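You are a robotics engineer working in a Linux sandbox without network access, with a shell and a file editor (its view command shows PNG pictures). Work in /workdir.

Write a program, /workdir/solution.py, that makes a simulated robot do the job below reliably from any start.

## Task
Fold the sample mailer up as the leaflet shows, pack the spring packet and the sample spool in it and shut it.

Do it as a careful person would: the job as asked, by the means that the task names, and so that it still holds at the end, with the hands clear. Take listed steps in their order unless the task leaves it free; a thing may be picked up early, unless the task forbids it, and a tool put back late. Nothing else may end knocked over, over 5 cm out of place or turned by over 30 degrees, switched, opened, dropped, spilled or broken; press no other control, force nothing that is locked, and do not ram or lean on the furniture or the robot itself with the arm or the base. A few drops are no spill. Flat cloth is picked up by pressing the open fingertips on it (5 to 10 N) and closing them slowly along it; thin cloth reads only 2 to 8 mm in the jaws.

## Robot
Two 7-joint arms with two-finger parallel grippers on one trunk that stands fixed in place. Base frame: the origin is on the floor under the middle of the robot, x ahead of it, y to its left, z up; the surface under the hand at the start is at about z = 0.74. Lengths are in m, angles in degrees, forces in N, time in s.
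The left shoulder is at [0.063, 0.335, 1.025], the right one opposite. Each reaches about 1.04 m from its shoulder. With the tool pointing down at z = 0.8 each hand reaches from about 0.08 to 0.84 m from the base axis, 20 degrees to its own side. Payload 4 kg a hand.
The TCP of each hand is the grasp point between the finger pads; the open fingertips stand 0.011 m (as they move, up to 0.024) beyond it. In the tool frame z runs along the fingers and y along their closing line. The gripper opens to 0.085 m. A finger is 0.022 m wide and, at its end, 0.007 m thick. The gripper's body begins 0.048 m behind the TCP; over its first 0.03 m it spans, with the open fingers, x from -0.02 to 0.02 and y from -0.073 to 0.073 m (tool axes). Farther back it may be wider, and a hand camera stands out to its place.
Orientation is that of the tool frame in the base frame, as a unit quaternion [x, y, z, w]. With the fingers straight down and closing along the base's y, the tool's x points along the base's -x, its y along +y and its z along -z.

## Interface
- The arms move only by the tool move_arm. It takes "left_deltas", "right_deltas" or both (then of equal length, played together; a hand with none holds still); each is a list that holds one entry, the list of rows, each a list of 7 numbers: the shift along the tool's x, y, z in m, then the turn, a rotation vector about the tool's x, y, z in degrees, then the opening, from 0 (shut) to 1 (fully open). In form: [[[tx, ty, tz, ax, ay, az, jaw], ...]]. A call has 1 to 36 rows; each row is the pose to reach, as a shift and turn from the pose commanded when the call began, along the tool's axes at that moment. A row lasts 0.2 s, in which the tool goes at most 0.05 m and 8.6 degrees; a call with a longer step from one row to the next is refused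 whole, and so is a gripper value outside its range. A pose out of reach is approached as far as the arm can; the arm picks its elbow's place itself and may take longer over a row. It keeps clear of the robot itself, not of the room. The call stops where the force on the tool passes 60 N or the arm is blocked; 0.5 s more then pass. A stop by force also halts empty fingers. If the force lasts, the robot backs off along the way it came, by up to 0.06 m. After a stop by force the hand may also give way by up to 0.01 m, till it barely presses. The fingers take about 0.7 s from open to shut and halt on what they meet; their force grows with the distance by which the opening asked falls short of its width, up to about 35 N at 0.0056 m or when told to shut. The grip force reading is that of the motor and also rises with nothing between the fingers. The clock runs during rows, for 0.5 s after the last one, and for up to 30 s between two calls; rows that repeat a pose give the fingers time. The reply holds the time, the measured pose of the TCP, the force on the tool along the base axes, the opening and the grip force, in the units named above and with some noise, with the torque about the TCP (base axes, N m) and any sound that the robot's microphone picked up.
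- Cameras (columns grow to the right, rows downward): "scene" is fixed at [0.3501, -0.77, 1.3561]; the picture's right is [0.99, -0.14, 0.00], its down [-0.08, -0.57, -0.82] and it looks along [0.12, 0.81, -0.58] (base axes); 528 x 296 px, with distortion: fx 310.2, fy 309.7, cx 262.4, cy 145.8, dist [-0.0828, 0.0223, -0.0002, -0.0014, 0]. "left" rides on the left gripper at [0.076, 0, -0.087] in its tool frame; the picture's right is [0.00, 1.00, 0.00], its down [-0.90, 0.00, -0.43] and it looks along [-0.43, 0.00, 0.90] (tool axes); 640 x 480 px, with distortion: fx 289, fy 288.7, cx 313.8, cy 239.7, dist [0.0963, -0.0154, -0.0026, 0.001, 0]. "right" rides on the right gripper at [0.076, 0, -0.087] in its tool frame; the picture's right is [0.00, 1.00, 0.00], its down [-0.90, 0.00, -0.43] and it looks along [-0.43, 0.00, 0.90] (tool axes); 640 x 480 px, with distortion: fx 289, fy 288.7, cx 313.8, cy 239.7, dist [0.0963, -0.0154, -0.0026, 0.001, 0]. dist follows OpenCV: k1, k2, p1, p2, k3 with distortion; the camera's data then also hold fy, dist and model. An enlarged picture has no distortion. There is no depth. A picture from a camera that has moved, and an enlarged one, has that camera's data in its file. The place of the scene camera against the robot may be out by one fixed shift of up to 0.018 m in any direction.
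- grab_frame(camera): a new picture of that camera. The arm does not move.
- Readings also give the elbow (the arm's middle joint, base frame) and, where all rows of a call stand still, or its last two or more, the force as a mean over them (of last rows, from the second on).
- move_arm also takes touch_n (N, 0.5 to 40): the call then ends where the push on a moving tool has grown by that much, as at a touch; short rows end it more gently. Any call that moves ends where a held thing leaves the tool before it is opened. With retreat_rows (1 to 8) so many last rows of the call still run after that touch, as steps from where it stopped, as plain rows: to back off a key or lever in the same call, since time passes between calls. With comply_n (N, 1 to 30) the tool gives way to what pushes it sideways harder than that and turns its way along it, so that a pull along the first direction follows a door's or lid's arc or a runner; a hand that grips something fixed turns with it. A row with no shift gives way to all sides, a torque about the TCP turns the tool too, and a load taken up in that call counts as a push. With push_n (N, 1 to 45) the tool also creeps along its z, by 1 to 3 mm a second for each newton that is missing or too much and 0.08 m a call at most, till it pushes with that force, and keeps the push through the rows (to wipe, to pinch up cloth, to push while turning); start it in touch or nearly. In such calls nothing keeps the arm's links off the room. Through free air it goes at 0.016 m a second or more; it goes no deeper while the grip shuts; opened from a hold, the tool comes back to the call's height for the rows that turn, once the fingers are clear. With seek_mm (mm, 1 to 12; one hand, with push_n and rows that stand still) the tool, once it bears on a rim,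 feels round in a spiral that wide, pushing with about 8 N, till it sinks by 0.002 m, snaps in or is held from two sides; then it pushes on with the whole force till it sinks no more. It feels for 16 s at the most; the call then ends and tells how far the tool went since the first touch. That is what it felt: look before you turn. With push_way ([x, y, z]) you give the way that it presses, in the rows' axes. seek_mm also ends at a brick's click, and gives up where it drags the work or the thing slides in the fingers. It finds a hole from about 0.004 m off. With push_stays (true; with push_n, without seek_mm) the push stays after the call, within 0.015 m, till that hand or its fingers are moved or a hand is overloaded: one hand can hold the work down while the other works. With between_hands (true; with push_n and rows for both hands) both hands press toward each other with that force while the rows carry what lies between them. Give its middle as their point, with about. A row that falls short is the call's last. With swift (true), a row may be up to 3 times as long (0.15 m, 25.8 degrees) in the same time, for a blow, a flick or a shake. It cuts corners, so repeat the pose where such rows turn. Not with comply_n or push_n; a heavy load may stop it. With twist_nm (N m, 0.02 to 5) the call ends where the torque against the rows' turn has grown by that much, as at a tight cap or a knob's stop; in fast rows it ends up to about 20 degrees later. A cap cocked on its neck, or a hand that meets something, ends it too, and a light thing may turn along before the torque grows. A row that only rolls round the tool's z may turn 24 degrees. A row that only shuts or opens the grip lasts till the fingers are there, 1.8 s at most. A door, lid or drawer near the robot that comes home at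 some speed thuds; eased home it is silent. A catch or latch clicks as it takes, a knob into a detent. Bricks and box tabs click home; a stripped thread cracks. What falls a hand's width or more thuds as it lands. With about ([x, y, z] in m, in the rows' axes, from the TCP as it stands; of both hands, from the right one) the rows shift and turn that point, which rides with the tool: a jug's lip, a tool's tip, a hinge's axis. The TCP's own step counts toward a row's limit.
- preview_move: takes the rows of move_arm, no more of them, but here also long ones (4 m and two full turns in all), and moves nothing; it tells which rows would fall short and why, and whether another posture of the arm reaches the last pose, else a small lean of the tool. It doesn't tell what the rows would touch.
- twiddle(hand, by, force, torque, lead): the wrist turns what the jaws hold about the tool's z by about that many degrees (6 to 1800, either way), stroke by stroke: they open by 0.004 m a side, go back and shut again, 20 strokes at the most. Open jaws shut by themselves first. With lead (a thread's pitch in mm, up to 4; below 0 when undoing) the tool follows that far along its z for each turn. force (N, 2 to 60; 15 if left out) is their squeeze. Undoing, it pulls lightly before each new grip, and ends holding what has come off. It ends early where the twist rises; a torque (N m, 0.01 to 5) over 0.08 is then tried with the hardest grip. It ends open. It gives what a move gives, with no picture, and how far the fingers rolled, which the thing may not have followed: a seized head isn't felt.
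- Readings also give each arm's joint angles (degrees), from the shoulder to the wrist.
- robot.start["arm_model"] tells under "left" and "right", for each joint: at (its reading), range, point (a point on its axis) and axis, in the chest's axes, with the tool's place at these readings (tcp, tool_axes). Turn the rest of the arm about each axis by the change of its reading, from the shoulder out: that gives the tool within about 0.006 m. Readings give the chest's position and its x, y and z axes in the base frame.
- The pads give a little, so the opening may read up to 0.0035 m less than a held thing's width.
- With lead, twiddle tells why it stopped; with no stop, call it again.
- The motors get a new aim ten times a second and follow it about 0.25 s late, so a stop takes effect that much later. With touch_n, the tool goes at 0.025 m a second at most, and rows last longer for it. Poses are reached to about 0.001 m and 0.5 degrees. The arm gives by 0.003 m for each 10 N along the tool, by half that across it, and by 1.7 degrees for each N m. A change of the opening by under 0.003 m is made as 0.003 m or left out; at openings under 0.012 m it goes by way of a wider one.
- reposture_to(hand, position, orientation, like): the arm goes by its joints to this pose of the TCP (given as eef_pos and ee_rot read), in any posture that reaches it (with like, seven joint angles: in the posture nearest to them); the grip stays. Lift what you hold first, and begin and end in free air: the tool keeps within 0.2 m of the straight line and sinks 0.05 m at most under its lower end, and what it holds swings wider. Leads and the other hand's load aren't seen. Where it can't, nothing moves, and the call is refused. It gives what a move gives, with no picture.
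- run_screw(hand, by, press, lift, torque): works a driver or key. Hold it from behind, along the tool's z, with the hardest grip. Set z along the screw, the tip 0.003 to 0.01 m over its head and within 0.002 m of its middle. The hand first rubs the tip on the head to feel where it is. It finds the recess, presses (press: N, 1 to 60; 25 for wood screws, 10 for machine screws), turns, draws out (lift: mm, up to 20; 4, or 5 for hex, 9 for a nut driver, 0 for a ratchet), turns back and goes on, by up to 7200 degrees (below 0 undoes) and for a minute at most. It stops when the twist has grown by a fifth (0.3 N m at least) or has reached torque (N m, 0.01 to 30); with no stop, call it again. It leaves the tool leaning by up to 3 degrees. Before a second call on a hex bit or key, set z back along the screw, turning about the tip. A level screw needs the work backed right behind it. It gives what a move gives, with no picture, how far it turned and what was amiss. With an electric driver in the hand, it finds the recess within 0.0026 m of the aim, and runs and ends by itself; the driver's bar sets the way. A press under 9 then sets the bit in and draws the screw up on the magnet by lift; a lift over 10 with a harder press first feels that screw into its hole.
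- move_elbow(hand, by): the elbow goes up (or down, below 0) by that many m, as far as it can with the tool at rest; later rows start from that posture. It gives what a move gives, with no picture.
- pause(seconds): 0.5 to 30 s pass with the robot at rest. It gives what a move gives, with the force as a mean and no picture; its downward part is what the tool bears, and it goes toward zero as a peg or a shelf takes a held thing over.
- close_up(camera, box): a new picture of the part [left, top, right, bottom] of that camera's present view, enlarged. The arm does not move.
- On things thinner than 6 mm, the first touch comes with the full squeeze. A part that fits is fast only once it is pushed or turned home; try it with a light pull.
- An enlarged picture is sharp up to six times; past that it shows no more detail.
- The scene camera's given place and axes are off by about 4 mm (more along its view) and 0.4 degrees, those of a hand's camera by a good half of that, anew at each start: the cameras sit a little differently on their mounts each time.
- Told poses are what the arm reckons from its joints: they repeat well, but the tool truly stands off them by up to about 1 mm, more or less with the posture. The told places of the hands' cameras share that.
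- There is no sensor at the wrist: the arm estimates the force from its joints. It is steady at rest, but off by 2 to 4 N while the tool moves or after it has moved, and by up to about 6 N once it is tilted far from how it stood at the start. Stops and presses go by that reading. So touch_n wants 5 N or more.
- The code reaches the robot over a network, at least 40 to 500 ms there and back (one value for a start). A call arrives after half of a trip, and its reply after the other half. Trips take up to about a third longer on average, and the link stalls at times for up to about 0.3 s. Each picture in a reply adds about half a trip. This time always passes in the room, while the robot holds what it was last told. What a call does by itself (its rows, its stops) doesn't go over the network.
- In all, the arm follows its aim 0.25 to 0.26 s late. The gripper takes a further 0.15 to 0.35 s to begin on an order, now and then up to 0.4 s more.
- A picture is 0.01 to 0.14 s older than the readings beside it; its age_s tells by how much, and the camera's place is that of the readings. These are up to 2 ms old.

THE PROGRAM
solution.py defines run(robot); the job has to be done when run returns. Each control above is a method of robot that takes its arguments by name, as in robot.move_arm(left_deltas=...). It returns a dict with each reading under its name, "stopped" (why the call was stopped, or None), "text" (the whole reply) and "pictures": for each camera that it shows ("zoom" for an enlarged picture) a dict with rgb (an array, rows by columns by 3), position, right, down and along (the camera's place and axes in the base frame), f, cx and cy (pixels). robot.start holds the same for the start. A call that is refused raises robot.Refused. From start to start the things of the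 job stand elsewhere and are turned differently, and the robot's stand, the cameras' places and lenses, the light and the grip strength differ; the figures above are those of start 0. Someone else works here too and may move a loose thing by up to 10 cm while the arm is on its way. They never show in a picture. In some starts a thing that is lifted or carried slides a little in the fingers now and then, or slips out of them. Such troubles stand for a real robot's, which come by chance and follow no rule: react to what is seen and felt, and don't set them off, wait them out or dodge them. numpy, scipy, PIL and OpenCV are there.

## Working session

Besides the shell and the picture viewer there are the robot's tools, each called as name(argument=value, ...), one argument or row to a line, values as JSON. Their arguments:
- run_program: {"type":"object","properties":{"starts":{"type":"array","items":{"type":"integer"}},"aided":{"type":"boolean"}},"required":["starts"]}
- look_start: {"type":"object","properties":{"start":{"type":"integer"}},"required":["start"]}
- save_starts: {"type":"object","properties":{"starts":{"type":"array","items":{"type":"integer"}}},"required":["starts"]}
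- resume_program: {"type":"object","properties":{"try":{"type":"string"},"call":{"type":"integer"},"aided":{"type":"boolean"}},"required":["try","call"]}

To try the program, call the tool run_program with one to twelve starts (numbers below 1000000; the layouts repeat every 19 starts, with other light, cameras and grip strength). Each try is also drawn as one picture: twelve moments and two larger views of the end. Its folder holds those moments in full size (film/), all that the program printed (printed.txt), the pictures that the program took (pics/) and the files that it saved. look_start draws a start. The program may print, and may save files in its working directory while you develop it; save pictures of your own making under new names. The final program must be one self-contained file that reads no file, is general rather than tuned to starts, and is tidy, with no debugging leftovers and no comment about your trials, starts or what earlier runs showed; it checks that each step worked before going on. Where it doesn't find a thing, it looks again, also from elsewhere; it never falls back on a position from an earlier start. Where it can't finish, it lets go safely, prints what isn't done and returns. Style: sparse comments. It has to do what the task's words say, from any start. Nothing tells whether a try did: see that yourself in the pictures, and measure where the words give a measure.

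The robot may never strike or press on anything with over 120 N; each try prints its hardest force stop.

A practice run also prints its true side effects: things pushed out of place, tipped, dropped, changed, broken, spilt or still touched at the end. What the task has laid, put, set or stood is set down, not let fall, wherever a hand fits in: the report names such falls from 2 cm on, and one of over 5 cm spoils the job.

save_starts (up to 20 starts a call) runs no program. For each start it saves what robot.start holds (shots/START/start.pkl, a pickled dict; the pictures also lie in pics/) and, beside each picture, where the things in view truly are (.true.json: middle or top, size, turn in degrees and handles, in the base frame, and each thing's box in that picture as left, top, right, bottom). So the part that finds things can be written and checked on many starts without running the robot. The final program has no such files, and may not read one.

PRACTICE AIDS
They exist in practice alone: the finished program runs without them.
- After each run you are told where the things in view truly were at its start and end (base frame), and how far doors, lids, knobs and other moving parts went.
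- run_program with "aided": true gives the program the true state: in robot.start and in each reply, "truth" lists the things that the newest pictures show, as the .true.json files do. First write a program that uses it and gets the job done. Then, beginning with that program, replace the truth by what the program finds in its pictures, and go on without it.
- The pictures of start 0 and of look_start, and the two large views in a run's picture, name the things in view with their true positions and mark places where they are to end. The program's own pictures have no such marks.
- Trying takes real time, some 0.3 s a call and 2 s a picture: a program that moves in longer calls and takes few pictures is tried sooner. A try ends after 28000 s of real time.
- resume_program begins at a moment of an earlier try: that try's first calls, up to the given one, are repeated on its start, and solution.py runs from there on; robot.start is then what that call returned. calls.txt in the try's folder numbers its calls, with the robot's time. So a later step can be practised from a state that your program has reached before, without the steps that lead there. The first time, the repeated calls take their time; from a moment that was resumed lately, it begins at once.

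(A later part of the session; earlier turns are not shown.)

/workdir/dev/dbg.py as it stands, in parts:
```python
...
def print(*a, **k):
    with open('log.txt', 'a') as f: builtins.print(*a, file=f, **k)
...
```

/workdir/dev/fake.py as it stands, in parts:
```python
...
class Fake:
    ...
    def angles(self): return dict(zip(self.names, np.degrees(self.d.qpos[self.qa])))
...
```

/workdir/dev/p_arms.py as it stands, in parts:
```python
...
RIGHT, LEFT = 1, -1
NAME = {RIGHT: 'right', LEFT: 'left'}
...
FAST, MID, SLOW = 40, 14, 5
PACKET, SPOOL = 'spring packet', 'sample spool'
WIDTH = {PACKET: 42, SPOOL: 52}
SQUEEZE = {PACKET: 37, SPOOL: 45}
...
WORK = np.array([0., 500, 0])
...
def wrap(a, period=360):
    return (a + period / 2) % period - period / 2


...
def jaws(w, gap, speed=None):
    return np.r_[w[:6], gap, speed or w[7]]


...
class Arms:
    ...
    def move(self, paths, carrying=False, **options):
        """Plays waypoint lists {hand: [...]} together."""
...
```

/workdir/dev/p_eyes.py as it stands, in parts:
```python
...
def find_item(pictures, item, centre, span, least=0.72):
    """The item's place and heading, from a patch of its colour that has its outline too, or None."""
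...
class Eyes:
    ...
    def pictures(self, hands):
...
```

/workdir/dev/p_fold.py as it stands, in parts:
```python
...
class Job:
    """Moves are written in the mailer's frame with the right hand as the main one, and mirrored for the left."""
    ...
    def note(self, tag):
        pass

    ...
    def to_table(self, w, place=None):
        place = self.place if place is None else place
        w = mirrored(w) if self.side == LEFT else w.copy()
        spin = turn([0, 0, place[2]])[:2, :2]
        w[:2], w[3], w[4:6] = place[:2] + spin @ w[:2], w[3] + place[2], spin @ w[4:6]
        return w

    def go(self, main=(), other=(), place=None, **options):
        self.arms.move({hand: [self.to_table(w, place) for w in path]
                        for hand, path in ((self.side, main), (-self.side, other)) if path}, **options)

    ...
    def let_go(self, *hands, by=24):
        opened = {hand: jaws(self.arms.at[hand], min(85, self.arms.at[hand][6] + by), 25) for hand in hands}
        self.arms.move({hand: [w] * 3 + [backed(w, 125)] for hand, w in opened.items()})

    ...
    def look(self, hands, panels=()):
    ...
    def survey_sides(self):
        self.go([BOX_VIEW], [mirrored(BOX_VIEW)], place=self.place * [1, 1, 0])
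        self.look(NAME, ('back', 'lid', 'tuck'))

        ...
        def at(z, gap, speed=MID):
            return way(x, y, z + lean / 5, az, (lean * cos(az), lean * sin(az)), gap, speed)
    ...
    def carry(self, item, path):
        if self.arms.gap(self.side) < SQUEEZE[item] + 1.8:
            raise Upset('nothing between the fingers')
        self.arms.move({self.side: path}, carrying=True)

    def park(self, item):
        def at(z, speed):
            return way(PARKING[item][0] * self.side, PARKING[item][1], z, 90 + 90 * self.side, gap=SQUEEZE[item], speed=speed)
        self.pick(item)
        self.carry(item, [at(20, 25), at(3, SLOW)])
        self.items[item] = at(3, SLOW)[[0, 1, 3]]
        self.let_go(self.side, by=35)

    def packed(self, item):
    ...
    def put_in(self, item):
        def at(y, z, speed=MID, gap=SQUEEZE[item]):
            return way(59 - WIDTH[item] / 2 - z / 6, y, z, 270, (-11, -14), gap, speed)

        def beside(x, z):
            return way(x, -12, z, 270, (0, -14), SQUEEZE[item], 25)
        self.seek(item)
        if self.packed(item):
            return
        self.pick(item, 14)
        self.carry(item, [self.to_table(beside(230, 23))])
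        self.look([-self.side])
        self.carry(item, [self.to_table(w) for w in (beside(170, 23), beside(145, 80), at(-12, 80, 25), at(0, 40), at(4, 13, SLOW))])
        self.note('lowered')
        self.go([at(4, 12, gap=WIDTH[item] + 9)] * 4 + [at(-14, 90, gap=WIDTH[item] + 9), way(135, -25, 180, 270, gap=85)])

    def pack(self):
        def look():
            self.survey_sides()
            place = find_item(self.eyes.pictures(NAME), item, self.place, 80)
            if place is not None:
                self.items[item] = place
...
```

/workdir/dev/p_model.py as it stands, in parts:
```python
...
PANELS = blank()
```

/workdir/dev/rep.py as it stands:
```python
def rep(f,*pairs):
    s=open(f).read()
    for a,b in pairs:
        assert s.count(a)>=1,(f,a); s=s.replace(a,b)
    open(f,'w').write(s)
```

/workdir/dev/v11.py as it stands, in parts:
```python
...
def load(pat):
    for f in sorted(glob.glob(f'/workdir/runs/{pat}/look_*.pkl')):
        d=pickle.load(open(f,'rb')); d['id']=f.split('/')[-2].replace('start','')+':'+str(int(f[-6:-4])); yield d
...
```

```bash
cd /workdir; cat dev/p_arms.py dev/p_model.py dev/p_run.py; cat dev/build.sh dev/mont.py; cat dev/dbg.py
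```

```text
import re
from contextlib import suppress

import cv2
import numpy as np
from scipy.optimize import least_squares
from scipy.spatial.transform import Rotation as Rot

# Table frame: mm, x to the robot's right, y ahead, z up from the table top.
TABLE_AXES = np.array([[0., 1, 0], [-1, 0, 0], [0, 0, 1]])
TABLE_ORIGIN = np.array([0, 0, 0.74])
RIGHT, LEFT = 1, -1
NAME = {RIGHT: 'right', LEFT: 'left'}
HOME_JOINTS = [0, 20, 0, 100, 0, 60, 0]
FAST, MID, SLOW = 40, 14, 5
PACKET, SPOOL = 'spring packet', 'sample spool'
WIDTH = {PACKET: 42, SPOOL: 52}
SQUEEZE = {PACKET: 37, SPOOL: 45}
ITEM_HEIGHT = 18.5
CARD = 2.8
TRUNK_DEPTH = 220
WORK = np.array([0., 500, 0])


class Failed(Exception):
    """A step can't be finished."""


class Upset(Failed):
    """A move didn't go as planned; the step may be tried again."""


def turn(vector):
    return Rot.from_rotvec(vector, degrees=True).as_matrix()


def sin(a):
    return np.sin(np.radians(a))


def cos(a):
    return np.cos(np.radians(a))


def wrap(a, period=360):
    return (a + period / 2) % period - period / 2


def tip_length(gap):
    return np.sqrt(57.5 ** 2 - (gap / 2 - 5.7) ** 2) - 34


def way(x, y, z, az=90, lean=(0, 0), gap=0, speed=FAST):
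    """A waypoint: fingertip place, heading of the camera side, lean of the wrist, opening, mm a row."""
    return np.array([x, y, z, az, *lean, gap, speed], float)


def fork(*args, **kwargs):
    """A waypoint that places the tip of the finger on the tool's +y side."""
    w = way(*args, **kwargs)
    w[:3] -= tool_axes(w)[:, 1] * w[6] / 2
    return w


def mirrored(w):
    return w * [-1, 1, 1, -1, -1, 1, 1, 1] + [0, 0, 0, 180, 0, 0, 0, 0]


def jaws(w, gap, speed=None):
    return np.r_[w[:6], gap, speed or w[7]]


def backed(w, distance):
    return np.r_[w[:3] - distance * tool_axes(w)[:, 2], w[3:]]


def dwell(w, rows):
    """Rows of a set length at one pose: rows that stand quite still would wait for the fingers."""
    return [backed(w, 0.3 * (k % 2)) for k in range(rows)]


def tool_axes(w):
    return turn([-w[5], w[4], 0]) @ turn([0, 0, w[3]]) @ np.diag([1., -1, -1])


def tool_pose(w):
    axes = tool_axes(w)
    return TABLE_ORIGIN + TABLE_AXES @ (w[:3] - axes[:, 2] * tip_length(w[6])) / 1000, TABLE_AXES @ axes


def rows_between(a, b):
    (p, r), (q, s) = tool_pose(a), tool_pose(a + (b - a) / 50)
    length = max(50000 * np.linalg.norm(q - p), np.linalg.norm(b[:3] - a[:3]))
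    angle = 50 * np.degrees(Rot.from_matrix(r.T @ s).magnitude())
    n = int(np.ceil(max(1, length / b[7], angle / 7.5, abs(b[6] - a[6]) / 20)))
    return [a + (b - a) * k / n for k in range(1, n + 1)]


class Arms:
    def __init__(self, robot):
        self.robot = robot
        self.reply = robot.start
        self.aim, self.at, self.clicks = {}, {}, 0
        for hand in NAME:
            self.sync(hand, 90, self.gap(hand))

    def pose(self, hand):
        name = NAME[hand]
        return np.array(self.reply[name + '_eef_pos']), Rot.from_quat(self.reply[name + '_ee_rot']).as_matrix()

    def table_pose(self, hand):
        position, axes = self.pose(hand)
        return TABLE_AXES.T @ (position - TABLE_ORIGIN) * 1000, TABLE_AXES.T @ axes

    def gap(self, hand):
        return float(np.clip(1000 * self.reply[NAME[hand] + '_finger_gap'], 0, 85))

    def force(self, hand):
        return TABLE_AXES.T @ self.reply[NAME[hand] + '_wrist_force']

    def sync(self, hand, az, gap):
        self.aim[hand] = self.pose(hand)
        position, axes = self.table_pose(hand)
        back = -axes[:, 2]
        flat = np.hypot(*back[:2]) + 1e-9
        lean = back[:2] / flat * np.degrees(np.arctan2(flat, back[2]))
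        side = turn([lean[1], -lean[0], 0]) @ axes[:, 0]
        az += wrap(np.degrees(np.arctan2(side[1], side[0])) - az)
        self.at[hand] = way(*(position + axes[:, 2] * tip_length(gap)), az, lean, gap)

    def wait(self, seconds):
        self.reply = self.robot.pause(seconds=seconds)

    def delta(self, hand, w):
        (p, r), (q, s) = self.aim[hand], tool_pose(w)
        return [*map(float, r.T @ (q - p)), *map(float, Rot.from_matrix(r.T @ s).as_rotvec(degrees=True)),
                float(np.clip(w[6] / 85, 0, 1))]

    def repose(self, hand, w):
        position, axes = tool_pose(w)
        self.reply = self.robot.reposture_to(hand=NAME[hand], position=position.tolist(),
                                             orientation=Rot.from_matrix(axes).as_quat().tolist(), like=HOME_JOINTS)
        self.sync(hand, w[3], self.at[hand][6])

    def move(self, paths, carrying=False, **options):
        """Plays waypoint lists {hand: [...]} together."""
        rows = {hand: [r for a, b in zip([self.at[hand]] + path, path) for r in rows_between(a, b)]
                for hand, path in paths.items()}
        while rows:
            count = min(36, max(map(len, rows.values())))
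            part = {hand: [r[min(k, len(r) - 1)] for k in range(count)] for hand, r in rows.items()}
            deltas = {NAME[hand] + '_deltas': [[self.delta(hand, w) for w in r]] for hand, r in part.items()}
            self.reply = self.robot.move_arm(**deltas, **options)
            why = self.reply['stopped']
            self.clicks += ' '.join(re.findall('heard:.*', self.reply['text'])).count('click')
            row = re.search(r'row (\d+)', why or '')
            count = int(np.clip(int(row.group(1)), 1, count)) if row else count
            for hand, r in part.items():
                self.at[hand], self.aim[hand] = r[count - 1], tool_pose(r[count - 1])
            rows = {hand: r[count:] for hand, r in rows.items() if r[count:]}
            for hand, w in list(self.at.items()):
                if why or NAME[hand] + ' hand out of reach' in self.reply['text']:
                    self.sync(hand, w[3], w[6])
                    if why or hand in rows:
                        rows[hand] = rows_between(self.at[hand], np.r_[w[:7], FAST]) + rows.get(hand, [])
            if why and (carrying or 'left the tool' not in why):
                raise Upset(why)

    def unwind(self):
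        """An upper arm that has tipped backward or sideways leaves too little room for later moves."""
        for hand, name in NAME.items():
            if self.reply[name + '_joint angles'][1] < 0:
                self.repose(hand, self.at[hand])
            if abs(self.reply[name + '_joint angles'][2]) > 25:
                self.reply = self.robot.move_elbow(hand=name, by=0.15)
                self.sync(hand, self.at[hand][3], self.at[hand][6])


def both_sides(half):
    return half + [(-x, y) for x, y in reversed(half)]


def blank():
    """The mailer's panels, flat, with the lid toward +y: parent, a point and the direction of the crease, outline."""
    ear = [(90, 60), (139, 60), (142, 63), (142, 101), (118, 115), (90, 117)]
    wing = [(82, 122), (100, 126.5), (118, 142.5), (136, 168.5), (136, 203), (82, 222.5)]
    inner = [(163.2, 53.5), (224, 51), (224, 41), (226.5, 39), (226.5, 20), (224, 18)]
    panels = {
        'base': (None, (0, 56.5), (-1, 0), both_sides([(93.3, -56.5), (93.3, 56.5)])),
        'front': ('base', (0, -56.5), (-1, 0), both_sides([(90, -56.5), (90, -119.5), (11, -119.5), (9, -113), (3, -109)])),
        'back': (None, (0, 56.5), (1, 0), both_sides([(90, 56.5), (90, 119.5)])),
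        'lid': ('back', (0, 119.5), (1, 0), both_sides([(82, 119.5), (82, 229.2)])),
        'tuck': ('lid', (0, 229.2), (1, 0), both_sides([(77, 229.2), (77, 266), (72, 279.5), (58, 285.5)])),
    }
    for side, name in NAME.items():
        for part, parent, x, outline in (
                ('front ear', 'front', 90, np.array(ear) * [1, -1]),
                ('back ear', 'back', 90, ear),
                ('outer', 'base', 93.3, [(93.3, -57.5), (156.3, -57.5), (156.3, 57.5), (93.3, 57.5)]),
                ('top', name + ' outer', 156.3, [(156.3, -53.5), (163.2, -53.5), (163.2, 53.5), (156.3, 53.5)]),
                ('inner', name + ' top', 163.2, inner + [(x, -y) for x, y in reversed(inner)]),
                ('wing', 'lid', 82, wing)):
            panels[f'{name} {part}'] = (parent, (side * x, 0), (0, -side), np.array(outline) * [side, 1])
    return panels


PANELS = blank()


def run(robot):
    job = Job(robot)
    parts = {'folding the mailer up': (job.clear_table, job.lay_across, job.calibrate, job.raise_walls, job.side_walls),
             'packing the spring packet and the sample spool': (job.pack,),
             'shutting the lid': (job.fold_flaps, job.shut)}
    try:
        for part, steps in list(parts.items()):
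            for step in steps:
                step()
            del parts[part]
    except (Failed, robot.Refused) as trouble:
        print(f'Not done: {", ".join(parts)} ({trouble}).')
        with suppress(Failed, robot.Refused):
            job.let_go(*NAME)
#!/bin/bash
# build.sh [final] : debug build (logs + look pickles) or the tidy final file
cd /workdir/dev
if [ "$1" = final ]; then
  cat p_arms.py p_model.py p_eyes.py p_fold.py p_run.py | python3 -c "
import re,sys
s=sys.stdin.read()
s=s.replace('    def note(self, tag):\n        pass\n\n','')
s=re.sub(r'^ *self\.note\(.*\n','',s,flags=re.M).replace('except Upset as e:','except Upset:')
sys.stdout.write(s)" > ../solution.py
else
  (cat p_arms.py p_model.py p_eyes.py p_fold.py dbg.py; sed 's/= Job(robot)/= Watch(robot)/' ${1:-p_run.py}) > ../solution.py
fi
python3 -m pyflakes ../solution.py 2>/dev/null | head; python3 -c "exec(open('/workdir/solution.py').read())" && wc -l ../solution.py
import sys,glob,cv2,numpy as np
def mont(files,out,cols=4,s=0.5):
    ims=[]
    for f in files:
        im=cv2.imread(f); im=cv2.resize(im,(int(640*s),int(480*s)),interpolation=cv2.INTER_AREA)
        cv2.putText(im,f.split('/')[-3][4:].replace('start','')+' '+f.split('/')[-1][:-4],(4,14),0,0.45,(0,255,255),1); ims.append(im)
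    while len(ims)%cols: ims.append(np.zeros_like(ims[0]))
    cv2.imwrite(out,np.vstack([np.hstack(ims[i:i+cols]) for i in range(0,len(ims),cols)]))
if __name__=='__main__': mont(sys.argv[4:],sys.argv[1],int(sys.argv[2]),float(sys.argv[3]))

import builtins, pickle
def print(*a, **k):
    with open('log.txt', 'a') as f: builtins.print(*a, file=f, **k)
np.set_printoptions(precision=1, suppress=True, linewidth=200)
SHORT = {'front wall':'F','back wall':'B','left front ear':'lfe','right front ear':'rfe','left back ear':'lbe','right back ear':'rbe','left outer wall':'lO','left wall top':'lT','left inner wall':'lI','right outer wall':'rO','right wall top':'rT','right inner wall':'rI','lid':'L','left lid wing':'lW','right lid wing':'rW','tuck flap':'K'}
PANEL_OF = {k: k.replace(' wall', '').replace('lid wing', 'wing').replace(' flap', '') for k in SHORT}
def things(r): return {t['name']: t for t in r.get('truth', [])}
def true_place(r):
    th = things(r); m = th['sample mailer']; T = lambda p: complex(-p[1], p[0]) * 1000
    P, Q = [0], [T(m['centre'])]
    for k, v in {'front wall':-56.5j,'back wall':56.5j,'left outer wall':-93.3,'right outer wall':93.3}.items():
        if 'sample mailer '+k in th: P.append(v); Q.append(T(th['sample mailer '+k]['pivot']))
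    for s, n in ((1,'right'),(-1,'left')):
        if abs(th.get(f'sample mailer {n} outer wall',{'now':9})['now']) < 2:
            for k, v in (('wall top',156.3),('inner wall',163.2)):
                if f'sample mailer {n} {k}' in th: P.append(s*v); Q.append(T(th[f'sample mailer {n} {k}']['pivot']))
    P, Q = np.array(P), np.array(Q); a = m['yaw'] + 90
    if len(P) > 3: a += np.clip(wrap(np.degrees(np.angle(((Q-Q.mean())*(P-P.mean()).conj()).sum())) - a), -.5, .5)
    c = Q.mean() - P.mean() * np.exp(1j*np.radians(a))
    return np.array([c.real, c.imag, wrap(a)])
SHOTS = []
class Spy:
    def __init__(self, robot): self.r = robot; self.start = robot.start; self.Refused = robot.Refused
    def __getattr__(self, n):
        def f(**k):
            out = getattr(self.r, n)(**k)
            if n == 'grab_frame': SHOTS.append(out)
            odd = [l[:230] for l in out['text'].split('\n') if re.search('sound|reach|heard|stopped|limit|short|click|thud', l)]
            if odd: print('   !', out.get('time'), *odd)
            return out
        return f
class Noted(Job):
    was = {}
    def __init__(self, robot): super().__init__(Spy(robot))
    def note(self, tag):
        L = self.arms.reply; th = things(L); I = lambda v: ' '.join(str(int(round(x))) for x in v)
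        now = {v: th['sample mailer '+k]['now'] for k, v in SHORT.items() if 'sample mailer '+k in th}
        new = {k: v for k, v in now.items() if abs(v - self.was.get(k, 0)) > 0.9}; self.was.update(new)
        s = ' '.join(f"{k}={v:.0f}" for k, v in new.items())
        lim = [(h, I(L[h + '_joint angles'])) for h in ('left', 'right') if (np.abs(L[h + '_joint angles']) > [168, 119, 168, 140, 168, 110, 168]).any()]
        print(f"{tag} t={L['time']:.0f}", s, *(('off', true_place(L) - self.place, 'tilt %d' % th['sample mailer']['tilt'] if th['sample mailer']['tilt'] else '') if 'sample mailer' in th and self.place is not None else ()), 'FL', I(self.arms.force(LEFT)), 'FR', I(self.arms.force(RIGHT)), *lim, 'g %.1f %.1f' % (self.arms.gap(LEFT), self.arms.gap(RIGHT)))
class Watch(Noted):
    count = 0
    def __init__(self, robot):
        import sys
        super().__init__(robot); plain = self.eyes.pictures; self.th = {}
        def pictures(hands):
            SHOTS.clear(); out = plain(hands); f = sys._getframe(1); kind = f.f_code.co_name; panels = f.f_locals.get('panels', ())
            if kind == 'look' and 'panels' in f.f_locals: kind = f.f_back.f_back.f_code.co_name
            th = {}
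            for r in SHOTS: th.update(things(r))
            self.th = th; self.arms.reply['truth'] = list(th.values()); Watch.count += 1; self.kind = kind
            pickle.dump(dict(kind=kind, pics=[r['pictures'][NAME[h]] for r, h in zip(SHOTS, hands)], truth=th, guess=self.place, angles=dict(self.angles), panels=panels,
                             place=true_place(self.arms.reply) if 'sample mailer' in th else self.place, hands=list(hands), items=dict(self.items), side=self.side, mounts={h: m.copy() for h, m in self.eyes.mounts.items()}, casts=dict(self.eyes.casts),
                             at=dict(self.arms.at), reply={k: v for k, v in self.arms.reply.items() if k != 'pictures'}), open('look_%02d.pkl' % Watch.count, 'wb'))
            self.last = out
            return out
        self.eyes.pictures = pictures
        finder = find_item
        def spy_item(pictures, item, *a):
            out = finder(pictures, item, *a); t = self.th.get(item)
            print(f'ITEM {Watch.count} {self.kind} {item[7:]}', out, *(('err', (out[:2] - [-1000 * t['centre'][1], 1000 * t['centre'][0]])) if t and out is not None else ()))
            return out
        globals()['find_item'] = spy_item
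    def look(self, hands, panels=()):
        super().look(hands, panels); th = self.th
        true = {v: th['sample mailer ' + k]['now'] for k, v in PANEL_OF.items() if 'sample mailer ' + k in th}
        print(f"LOOK {Watch.count} {self.kind} t={self.arms.reply['time']:.0f}", self.place, 'm %.2f' % match(self.last, self.place, self.angles), *(('err', self.place - true_place(self.arms.reply)) if 'sample mailer' in th else ()),
              *[f"{SHORT[k]}={self.angles[v]:.0f}" + (f"/{true[v]:.0f}" if v in true else '') for k, v in PANEL_OF.items() if self.angles[v] not in (0, 90) and (v in panels and (abs(self.angles[v]) > 6 or 'ear' not in v) or abs(self.angles[v] - true.get(v, self.angles[v])) > 4)])
```

```bash
cd /workdir; P=runs/057_start117/pics; python3 dev/mont.py /tmp/a.png 4 0.55 $P/177_right.png $P/191_right.png $P/195_right.png $P/196_left.png $P/200_right.png $P/203_right.png $P/208_left.png $P/214_right.png $P/215_left.png $P/218_right.png $P/219_left.png $P/222_right.png; ls runs/057_start117/film
```

```text
00_0s.png
01_31s.png
02_52s.png
03_77s.png
04_100s.png
05_142s.png
06_175s.png
07_243s.png
08_300s.png
09_375s.png
10_442s.png
11_536s.png
```

View /tmp/a.png

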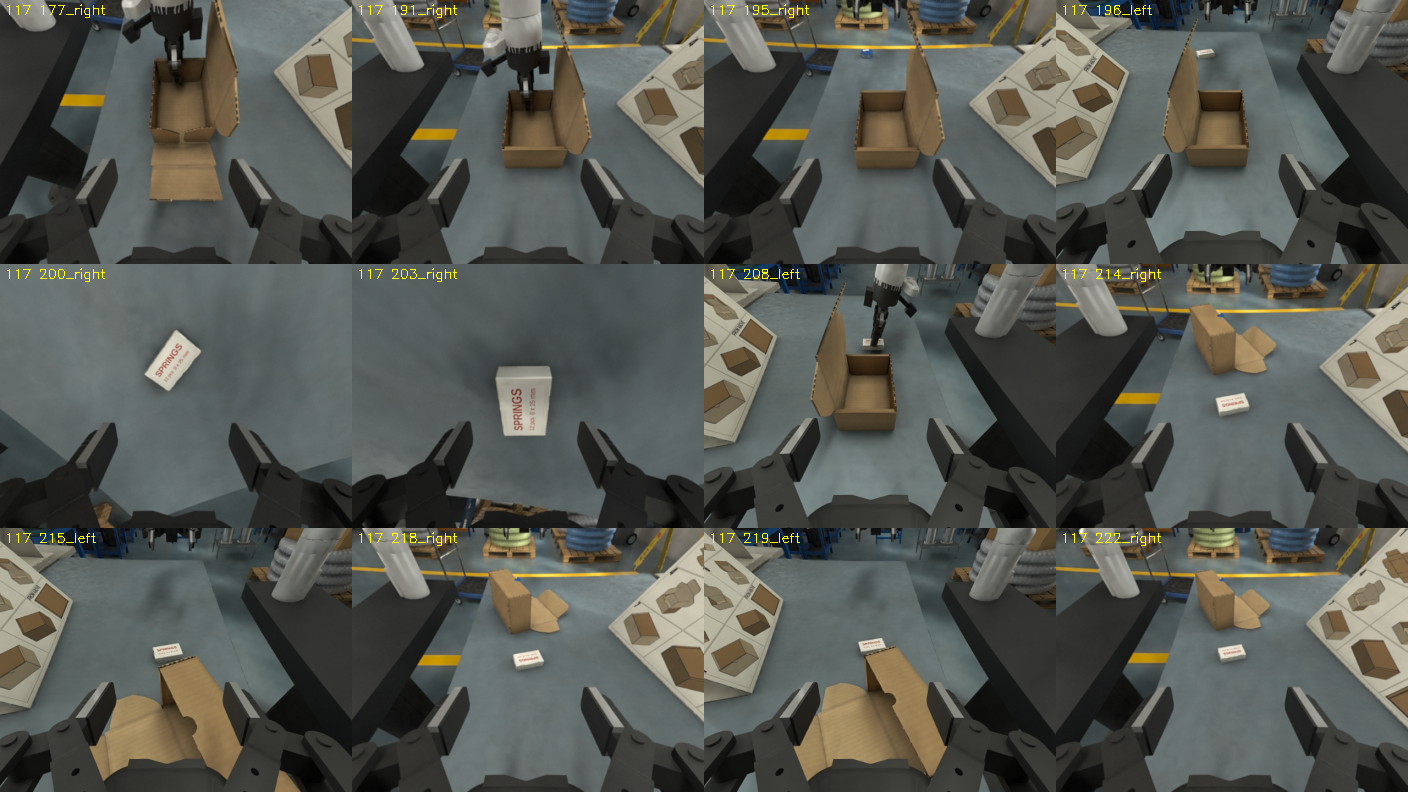

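```bash
cd /workdir; cat dev/e20.py; cat dev/p_eyes.py; cat dev/rep.py dev/sum.py; cat runs/057_start117/pics/208_left.json
```

```text
def run(robot):
    job = Job(robot)
    job.place = WORK
    for n in PANELS:
        if n not in ('base','lid','tuck') and 'wing' not in n: job.angles[n] = 90.
    job.angles.update(lid=-9., tuck=23.)
    job.arms.at[RIGHT][3] = 260 + wrap(job.arms.at[RIGHT][3] - 260)
    job.let_go(*NAME)
    job.survey(); job.eyes.pictures(NAME)
    job.items = {PACKET: np.array([200., 488, 90]), SPOOL: np.array([-450., 440, 0])}
    job.release = lambda r=job.release: r() if job.grip is not None else job.survey_sides()
    job.pack(); job.fold_flaps(); job.shut()


def outline_samples(step=4):
    """Points along all panels' outlines: the panel's number, the point and the outline's direction there."""
    rows = []
    for number, (*_, outline) in enumerate(PANELS.values()):
        corners = np.c_[outline, np.zeros(len(outline))]
        for a, b in zip(corners, np.roll(corners, -1, 0)):
            length = np.linalg.norm(b - a)
            count = int(length / step)
            rows += [(number, a + (b - a) * (k + 0.5) / count, (b - a) / length) for k in range(count)]
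    return map(np.array, zip(*rows))


OWNER, POINTS, TANGENTS = outline_samples()


class Shape:
    """The mailer in a place (x, y, turn) with its creases at given angles."""

    def __init__(self, place, angles):
        poses = {None: (turn([0, 0, place[2]]), np.array([*place[:2], CARD / 2]))}
        bends = turn([[angles[name] * axis[0], angles[name] * axis[1], 0] for name, (_, _, axis, _) in PANELS.items()])
        for bend, (name, (parent, crease, _, _)) in zip(bends, PANELS.items()):
            axes, origin = poses[parent]
            poses[name] = axes @ bend, origin + axes @ (np.eye(3) - bend)[:, :2] @ crease
        self.axes, self.origins = map(np.array, zip(*(poses[name] for name in PANELS)))

    def turned(self, vectors, which=slice(None)):
        return np.einsum('nij,nj->ni', self.axes[OWNER[which]], vectors[which])

    def points(self, which=slice(None)):
        return self.turned(POINTS, which) + self.origins[OWNER[which]]

    def outlines(self):
        return [origin + outline @ axes[:, :2].T for (*_, outline), axes, origin in zip(PANELS.values(), self.axes, self.origins)]


def gripper_hulls(position, axes, gap):
    def slab(x, y0, y1, z):
        return [(s * x, y, z) for s in (1, -1) for y in (y0, y1)]
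    half, tip = gap / 2, tip_length(gap)
    pad = slab(12, half - 1, half + 9, tip + 1) + slab(13, half - 1, half + 15, tip - 40)
    links = slab(15, half - 3, half + 20, tip - 38) + slab(19, half - 3, half + 32, tip - 62) + slab(21, 0, 66, -100)
    body = slab(38, -42, 42, -75) + slab(48, -48, 48, -300)
    palm = slab(20, 0, 22, -62) + slab(30, 0, 30, -90)
    return [position + np.array(part) * [1, side, 1] @ axes.T for part in (pad, links, palm) for side in (1, -1)], position + np.array(body) @ axes.T


def sample(image, pixels, outside=0):
    flat = pixels.reshape(len(pixels), -1, 2).astype(np.float32)
    return cv2.remap(image, flat, None, cv2.INTER_LINEAR, borderValue=outside).reshape(pixels.shape[:-1] + image.shape[2:])


def table_colour(colours):
    """The table fills most of a picture from above, and is less red than the card."""
    order = np.argsort(colours[:, 0] - colours[:, 2])
    table = colours[order[len(order) // 10:4 * len(order) // 10]]
    return np.median(table - table.mean(1, keepdims=True), 0)


class Picture:
    """A hand camera's picture without distortion. Its tint is 0 on the table and about 0.6 on the card."""

    def __init__(self, shot, mount, cast, hulls):
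        self.mount = mount
        self.position = TABLE_AXES.T @ (np.array(shot['position']) - TABLE_ORIGIN) * 1000
        self.axes = np.array([shot['right'], shot['down'], shot['along']]) @ TABLE_AXES
        self.focus, self.centre = np.array([shot['f'], shot.get('fy', shot['f'])]), np.array([shot['cx'], shot['cy']])
        lens = np.r_[np.c_[np.diag(self.focus), self.centre], [[0, 0, 1]]]
        size = shot['rgb'].shape[:2]
        maps = cv2.initUndistortRectifyMap(lens, np.array(shot.get('dist', np.zeros(5))), None, lens, size[::-1], cv2.CV_32FC1)
        rgb = cv2.GaussianBlur(cv2.remap(np.float32(shot['rgb']), *maps, cv2.INTER_LINEAR, borderMode=cv2.BORDER_REPLICATE), (0, 0), 0.6)
        self.clear = np.float32(cv2.remap(np.ones(size, np.float32), *maps, cv2.INTER_LINEAR) > 0.99)
        for hull in hulls:
            if self.depth(hull).min() > 5:
                cv2.fillConvexPoly(self.clear, cv2.convexHull(self.project(hull).round().astype(np.int32)), 0)
        self.log = log = np.log(rgb + 4)
        self.cast = table_colour(log[self.clear > 0]) if cast is None else cast
        red, green, blue = cv2.split(log - self.cast)
        self.tint = np.where(rgb[..., 0] > 245, np.maximum(red - blue, 1.6 * (green - blue)), red - blue)
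        card = (self.tint > 0.38) & (self.tint < 1.2)
        self.evidence = np.where(card, 1, -0.1 - 0.9 * self.clear)
        self.remoteness = np.minimum(cv2.distanceTransform(np.uint8(~card), cv2.DIST_L2, 3) / 20, 0.3 + 0.7 * self.clear)
        grey = log.mean(2)
        self.slope = np.dstack([cv2.Sobel(grey, -1, 1, 0, scale=1 / 8), cv2.Sobel(grey, -1, 0, 1, scale=1 / 8)])
        bright = (grey > cv2.blur(grey, (61, 61)) - 0.3) & (self.tint > 0)
        self.colour = {PACKET: np.clip(15 * (red - 2 * green + blue), 0, 7) * bright * self.clear,
                       SPOOL: 2 * self.clear * (self.tint < -0.4)}
        self.contrast = {PACKET: (green + blue) / 2, SPOOL: -self.tint}

    def depth(self, points):
        return (points - self.position) @ self.axes[2]

    def project(self, points):
        seen = ((points - self.position) @ self.axes.T - self.mount[:3]) @ turn(self.mount[3:6])
        return self.centre + self.focus * seen[..., :2] / np.maximum(seen[..., 2:], 5)

    def silhouette(self, shape):
        mask = np.zeros(self.tint.shape, np.uint8)
        for outline in shape.outlines():
            if self.depth(outline).min() > 5:
                cv2.fillPoly(mask, [(16 * self.project(outline)).round().astype(np.int32)], 1, shift=4)
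        return mask

    def normals(self, shape, which=slice(None)):
        points = shape.points(which)
        pixels = self.project(points)
        along = self.project(points + shape.turned(TANGENTS, which)) - pixels
        length = np.linalg.norm(along, axis=1) + 1e-9
        return pixels, along[:, ::-1] * [1, -1] / length[:, None], length

    def agreement(self, shape, panel):
        """How well the shape covers the card, and how sharp the picture is along one panel's outline."""
        number = list(PANELS).index(panel)
        pixels, normals, length = self.normals(shape, OWNER == number)
        sharp = np.max([abs((sample(self.slope, pixels + k * normals) * normals).sum(1)) for k in (-1.5, 0, 1.5)], 0)
        sight = shape.points(OWNER == number).mean(0) - self.position
        # Seen edge on, the outline runs along one line twice.
        weight = np.clip(0.3 + abs(shape.axes[number, :, 2] @ sight) / np.linalg.norm(sight), 0.5, 1)
        return self.evidence[self.silhouette(shape) > 0].sum() + 250 * weight * (np.minimum(sharp, 0.1) - 0.03) @ length

    def edges(self, shape, reach):
        """Where the card really ends near the shape's rim: samples, outward normals, pixels, and how many were sought."""
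        pixels, normals, length = self.normals(shape)
        mask = self.silhouette(shape).astype(np.float32)
        covered = [np.mean([sample(mask, pixels + s * k * normals, 0.5) for k in (2, 3, 4)], 0) for s in (-1, 1)]
        normals *= np.sign(covered[0] - covered[1])[:, None]
        which = np.flatnonzero((abs(covered[0] - covered[1]) > 0.95) & (sample(mask, pixels + 1.3 * normals) < 0.5) & (length > 0.3)
                               & (sample(self.clear, pixels) > 0.5) & (self.depth(shape.points()) > 30))
        if not len(which):
            return which, normals[which], pixels[which], 0
        offsets = np.arange(-reach - 3, reach + 3.1, 0.25)
        profile = sample(np.clip(self.tint, 0, 0.7), pixels[which, None] + offsets[:, None] * normals[which, None])
        fall = profile[:, 8:-16] - profile[:, 16:-8]
        fall *= (profile[:, :-24] > 0.42) & (profile[:, 24:] < 0.36)
        best = fall.argmax(1)
        found = (fall.max(1) > 0.1) & (best > 0) & (best < fall.shape[1] - 1)
        return which[found], normals[which][found], (pixels[which] + offsets[12 + best, None] * normals[which])[found], len(which)

    def misfit(self, shape, which, normals, pixels):
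        points = shape.points(which)
        middle, face = self.project(points), self.project(points + CARD / 2 * shape.axes[OWNER[which], :, 2])
        return ((middle - pixels) * normals).sum(1) + abs(((face - middle) * normals).sum(1)) + self.mount[6]


def search_place(pictures, place, angles, span, turn_span):
    points = Shape((0, 0, 0), angles).points(slice(None, None, 9))
    for reach, step in (([span, span, turn_span], [20, 20, 10]), ([24, 24, 12], [4, 4, 2])):
        x, y, turns = (c + np.arange(-r, r + 1, s) for c, r, s in zip(place, reach, step))
        shifts = np.stack(np.meshgrid(x, y, 0), -1).reshape(-1, 1, 3)
        cost = np.array([sum(sample(p.remoteness, p.project(points @ turn([0, 0, -a]) + shifts), 0.3).mean(1) for p in pictures)
                         for a in turns])
        a, k = np.unravel_index(cost.argmin(), cost.shape)
        place = np.array([*shifts[k, 0, :2], wrap(turns[a])])
    return place


def search_angles(pictures, place, angles, panels):
    angles = dict(angles)
    for panel in tuple(panels) * 2:
        def score(angle):
            shape = Shape(place, {**angles, panel: angle})
            return sum(p.agreement(shape, panel) for p in pictures)
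        angles[panel] = max(np.arange(-30. if 'ear' in panel else 0., 93 if panel == 'lid' else 106, 3), key=score)
    return angles


def refine(pictures, place, angles, panels=(), mounts=()):
    """Fits the place, the creases that are free to spring and any camera mounts to the card's rim."""
    free = [name for name in PANELS if name in panels or angles[name] not in (0, 90)]
    prior = np.r_[place, [angles[name] for name in free], [0] * 7 * len(mounts)]
    spread = np.r_[10, 10, 5, [2.5] * len(free), [3, 3, 4, 0.25, 0.25, 0.25, 1] * len(mounts)]

    def unpack(x):
        for mount, values in zip(mounts, x[3 + len(free):].reshape(-1, 7)):
            mount[:] = values
        return x[:3], {**angles, **dict(zip(free, x[3:]))}

    def residuals(x):
        shape = Shape(*unpack(x))
        misfit = np.concatenate([p.misfit(shape, *e[:3]) for p, e in zip(pictures, edges)])
        return np.r_[misfit / (1 + (4 * misfit / reach) ** 2) ** 0.4, (x - prior) / spread]
    x = prior
    for reach in (14, 14, 7, 5, 4, 3) if mounts else (14, 7, 4, 3):
        shape = Shape(*unpack(x))
        edges = [p.edges(shape, reach) for p in pictures]
        x = least_squares(residuals, x, method='lm', x_scale=spread, xtol=1e-4, ftol=1e-3).x
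    return unpack(x)


def match(pictures, place, angles, reach=2.5):
    """The share of the mailer's visible rim that the pictures show where it should be."""
    edges = [p.edges(Shape(place, angles), reach) for p in pictures]
    return sum(len(e[0]) for e in edges) / max(20, sum(e[3] for e in edges))


def item_rim(item):
    """Points round the item's top and the outward directions there, in four stretches."""
    if item == SPOOL:
        outward = turn(np.arange(48)[:, None] * [0, 0, 7.5])[:, :, 0]
        return 26 * outward, outward
    outward = np.repeat([[1, 0, 0], [0, 1, 0], [-1, 0, 0], [0, -1, 0]], 12, 0)
    return (outward + np.tile(np.linspace(-0.85, 0.85, 12), 4)[:, None] * outward[:, [1, 0, 2]]) * [35, 21, 0], outward


def grid(centre, span, step):
    offsets = np.arange(-span, span + step / 2, step)
    return np.dstack(np.meshgrid(centre[0] + offsets, centre[1] + offsets, ITEM_HEIGHT))


def fit_item(picture, item, centre):
    def contrast(heading):
        rim, outward = (points @ turn([0, 0, -heading]) for points in item_rim(item))
        foot = (((picture.position - centre - rim) * outward).sum(1, keepdims=True) > 0) * [0, 0, -ITEM_HEIGHT]
        inside, outside = (sample(picture.contrast[item], picture.project(points + shifts), np.nan)
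                           for points in (rim - margin * outward, rim + margin * outward + foot))
        sides = np.tanh(np.nan_to_num(inside - outside) / 0.25).reshape(-1, 4, 12).mean(2)
        return (sides.mean(1) + sides.min(1)) / 2
    place = [*centre[:2], 0]
    for span, step, turns in ((18, 2, np.arange(0, 180, 6)), (2.5, 0.5, np.arange(-5, 6))):
        shifts, margin = grid(place, span, step).reshape(-1, 1, 3), step / 2 + picture.depth(centre) / 220
        headings = place[2] + turns if item == PACKET else [0]
        score = np.array([contrast(heading) for heading in headings])
        a, k = np.unravel_index(score.argmax(), score.shape)
        place = np.array([*shifts[k, 0, :2], headings[a]])
    return score.max(), place


def find_item(pictures, item, centre, span, least=0.72):
    """The item's place and heading, from a patch of its colour that has its outline too, or None."""
    points = grid(centre, span, 3)
    fits = [(least, None)]
    for picture in pictures:
        colour = cv2.GaussianBlur(sample(picture.colour[item], picture.project(points)), (0, 0), 3.5)
        colour[points[..., 1] < TRUNK_DEPTH] = 0
        for _ in range(4):
            peak = points.reshape(-1, 3)[colour.argmax()]
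            if colour.max() > 0.8 * least:
                score, place = fit_item(picture, item, peak)
                fits.append((score * min(1, colour.max() / 0.8), place))
            colour[np.linalg.norm(points - peak, axis=2) < 45] = 0
    return max(fits, key=lambda fit: fit[0])[1]


def find_mailer(pictures, place, angles, panels):
    """The match, place and angles of the mailer: near the given place, else wherever it has got to."""
    def fit(guess, reach=2.5):
        found = guess, angles
        for _ in range(2):
            found = refine(pictures, found[0], search_angles(pictures, *found, panels), panels)
        return match(pictures, *found, reach), *found
    if place is None:
        return fit(search_place(pictures, WORK, angles, 260, 180), 4.5)
    near = fit(place)
    if near[0] > 0.55:
        return near
    far = fit(search_place(pictures, place, angles, 140, 40))
    return far if far[0] > near[0] + 0.1 else near


class Eyes:
    def __init__(self, arms):
        self.arms = arms
        self.mounts = {hand: np.zeros(7) for hand in NAME}
        self.casts = {}

    def pictures(self, hands):
        arms, pictures = self.arms, []
        arms.wait(0.6)
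        for hand in hands:
            (fingers, _), (others, body) = (gripper_hulls(*arms.table_pose(h), arms.gap(h)) for h in (hand, -hand))
            shot = arms.robot.grab_frame(camera=NAME[hand])['pictures'][NAME[hand]]
            pictures.append(Picture(shot, self.mounts[hand], self.casts.get(hand), fingers + others + [body]))
            self.casts[hand] = pictures[-1].cast
        return pictures
def rep(f,*pairs):
    s=open(f).read()
    for a,b in pairs:
        assert s.count(a)>=1,(f,a); s=s.replace(a,b)
    open(f,'w').write(s)
import sys,re,glob,numpy as np
n=sys.argv[1] if len(sys.argv)>1 else sorted(glob.glob('/workdir/runs/*'))[-1].split('/')[-1][:3]
lim=float(sys.argv[2]) if len(sys.argv)>2 else 3
for d in sorted(glob.glob(f'/workdir/runs/{n}_*')):
    L=open(d+'/log.txt').read().split('\n'); print('==',d.split('/')[-1],' '.join(f"{k}x{sum(l.startswith(k+' ') for l in L)}" for k in('picked','turned','lifted','front','pinched','back','ear','under','square','seat','wing','tuck','half','pressed')))
    cal=False; reach=0
    for l in L:
        if l.startswith('lifted'): cal=True
        m=re.search(r' m ([\d.]+)(?: err \[(.*?)\])?',l)
        if l.startswith('LOOK'):
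            e=np.abs(np.array((m.group(2) or '0 0 0').split(),float))*[1,1,3]
            if float(m.group(1))<0.62 or e.max()>(lim if cal else 6) or ' look ' in l: print('  ',l[:150])
        elif l.startswith('ITEM'):
            if 'None' in l: print('  ',l)
        elif l.startswith('   !'):
            if 'click' not in l and not ('left the tool' in l): print(l[:150])
        elif re.match('UPSET|half|edge|opened',l) or "('" in l: print('  ',l[:170])
    try: print(open(d+'/printed.txt').read().strip()[-600:],end='')
    except OSError: pass
{"position": [0.4801, 0.2637, 1.0374], "right": [-1.0, -0.0003, -0.0029], "down": [0.0016, 0.7369, -0.6759], "along": [0.0024, -0.6759, -0.7369], "f": 289.0, "cx": 313.8, "cy": 239.7, "fy": 288.7, "dist": [0.0963, -0.0154, -0.0026, 0.001, 0], "model": "radial", "age_s": 0.023}
```

```bash
cd /workdir; python3 -c "
import cv2
im=cv2.imread('runs/057_start117/pics/208_left.png')[20:260,160:400]
cv2.imwrite('/tmp/b.png',cv2.resize(im,None,fx=3.5,fy=3.5,interpolation=cv2.INTER_CUBIC))"
```

```text
(no output)
```

View /tmp/b.png

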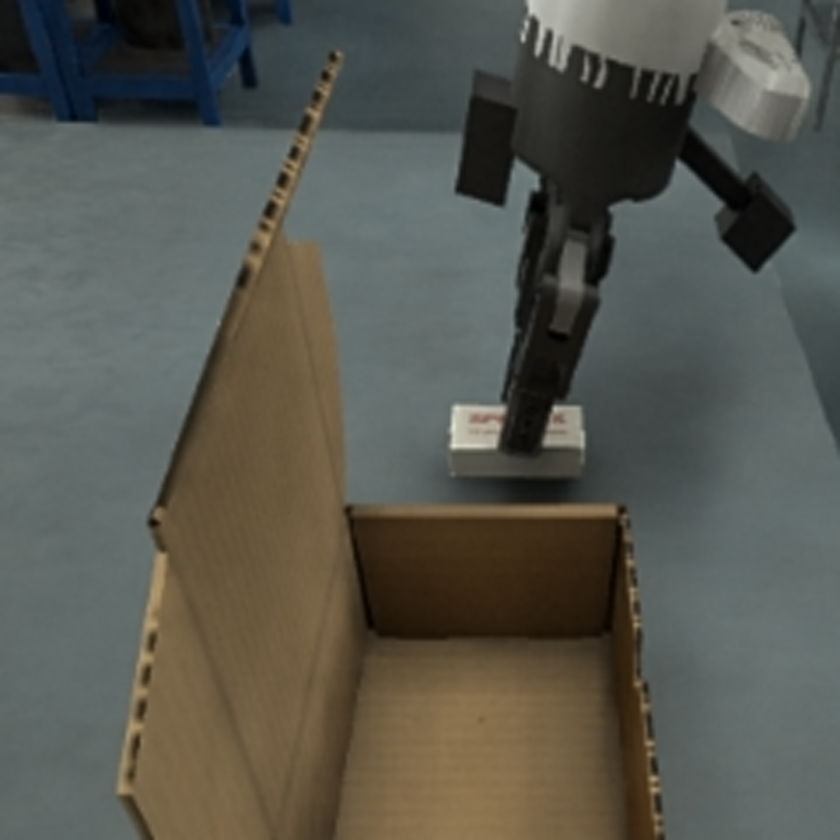

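```bash
cd /workdir
cat > dev/v18.py <<'E'
import glob,json,cv2,numpy as np,re
ims=[]
for d in sorted(glob.glob('/workdir/runs/057_*'))+sorted(glob.glob('/workdir/runs/047_*')):
    fs=sorted(glob.glob(d+'/pics/*.json'))
    for i,f in enumerate(fs):
        j=json.load(open(f))
        if i<45 or i+1>=len(fs): continue
        z=j['position'][2]-0.74
        # the close look just before a pick, followed by the other hand's look
        if z<0.16 and j['along'][2]<-0.6 and f.split('_')[-1]!=fs[i+1].split('_')[-1]:
            g=fs[i+1][:-4]+'png'; im=cv2.imread(g)
            x=333 if 'left' in g else 303
            im=cv2.resize(im[110:180,x-40:x+40],None,fx=2,fy=2,interpolation=cv2.INTER_CUBIC)
            cv2.putText(im,d.split('start')[1]+' '+g.split('/')[-1][:5],(2,12),0,0.4,(0,255,255),1); ims.append(im)
print(len(ims)); c=9
while len(ims)%c: ims.append(np.zeros_like(ims[0]))
cv2.imwrite('/tmp/a.png',np.vstack([np.hstack(ims[i:i+c]) for i in range(0,len(ims),c)]))
E
python3 dev/v18.py
```

```text
45
```

View /tmp/a.png

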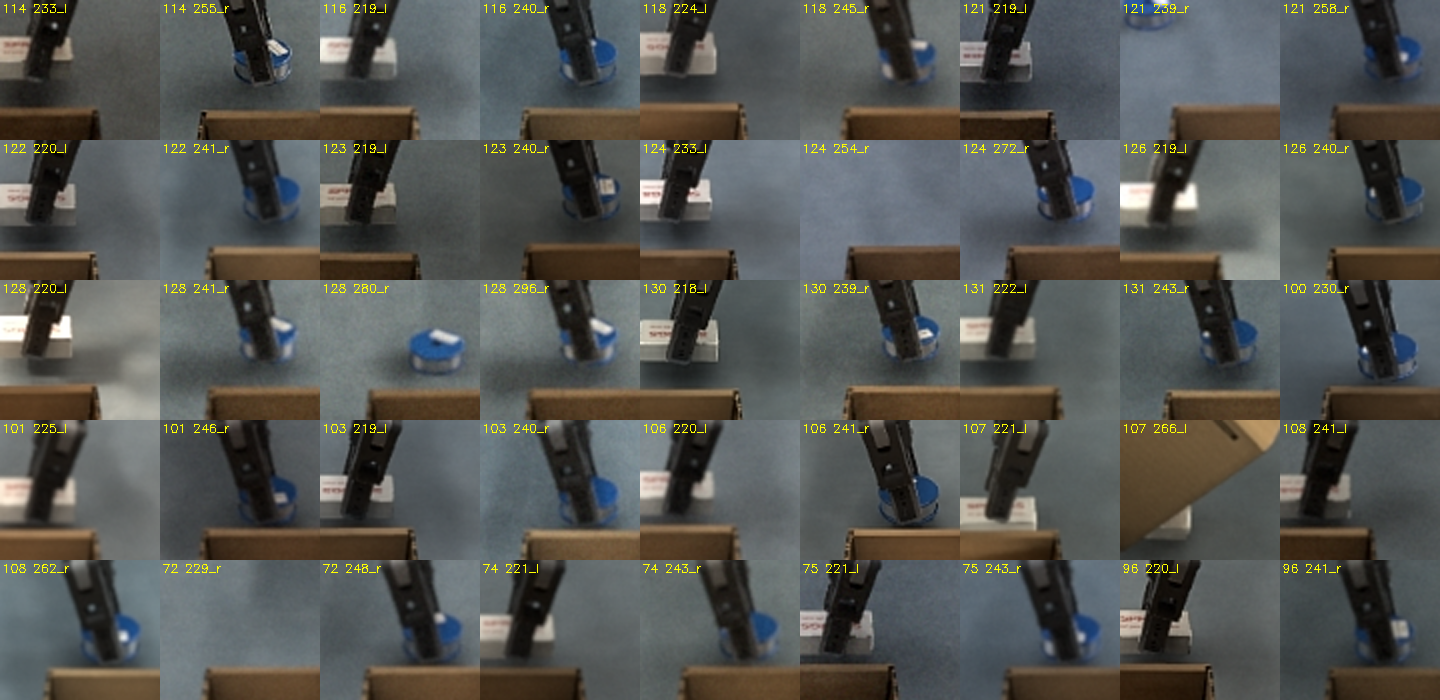

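```bash
cd /workdir/dev; cp p_fold.py p_fold_v8.py
python3 - <<'E'
from rep import rep
rep('p_fold.py',
("""    def park(self, item):
""","""    def set_down(self, w, gap):
        \"\"\"Lowers only as far as a touch, since the item may have slid down in the fingers.\"\"\"
        with suppress(Upset):
            self.arms.move({self.side: [w]}, touch_n=10)
        self.note('lowered')
        self.arms.move({self.side: [jaws(self.arms.at[self.side], gap)] * 4})

    def park(self, item):
"""),
("""        self.carry(item, [at(20, 25), at(3, SLOW)])
        self.items[item] = at(3, SLOW)[[0, 1, 3]]
        self.let_go(self.side, by=35)
""","""        self.carry(item, [at(20, 25)])
        self.items[item] = at(3, SLOW)[[0, 1, 3]]
        self.set_down(at(3, SLOW), WIDTH[item] + 28)
        self.let_go(self.side, by=0)
"""),
("""beside(145, 80), at(-12, 80, 25), at(0, 40), at(4, 13, SLOW))])
        self.note('lowered')
        self.go([at(4, 12, gap=WIDTH[item] + 9)] * 4 + [at(-14, 90""","""beside(145, 97), at(-12, 97, 25), at(0, 50), at(2, 30))])
        self.set_down(self.to_table(at(4, 13, SLOW)), WIDTH[item] + 9)
        self.go([at(-14, 90"""))
E
cat > e24.py <<'E'


def run(robot):
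    job = Job(robot)
    job.place = WORK
    for n in PANELS:
        if n not in ('base','lid','tuck') and 'wing' not in n: job.angles[n] = 90.
    job.angles.update(lid=-5., tuck=23.)
    job.arms.at[RIGHT][3] = 260 + wrap(job.arms.at[RIGHT][3] - 260)
    job.arms.at[RIGHT][6] = SQUEEZE[PACKET]
    job.side = RIGHT
    job.look([LEFT], ('lid', 'tuck'))
    print('tip', job.arms.at[RIGHT], 'packet', job.th.get(PACKET))
    job.items = {PACKET: np.array([450., 540, 90]), SPOOL: np.array([-450., 440, 0])}
    seek, pick = job.seek, job.pick
    job.seek = job.pick = lambda *a: None
    job.put_in(PACKET)
    job.seek, job.pick = seek, pick
    job.survey_sides(); print('packet', job.th.get(PACKET))
    job.items[PACKET] = find_item(job.eyes.pictures(NAME), PACKET, job.place, 80)
    job.release = lambda r=job.release: r() if job.grip is not None else job.survey_sides()
    job.pack(); print(job.th.get(PACKET), job.th.get(SPOOL))
E
./build.sh e24.py
```

```text
1168 ../solution.py
```

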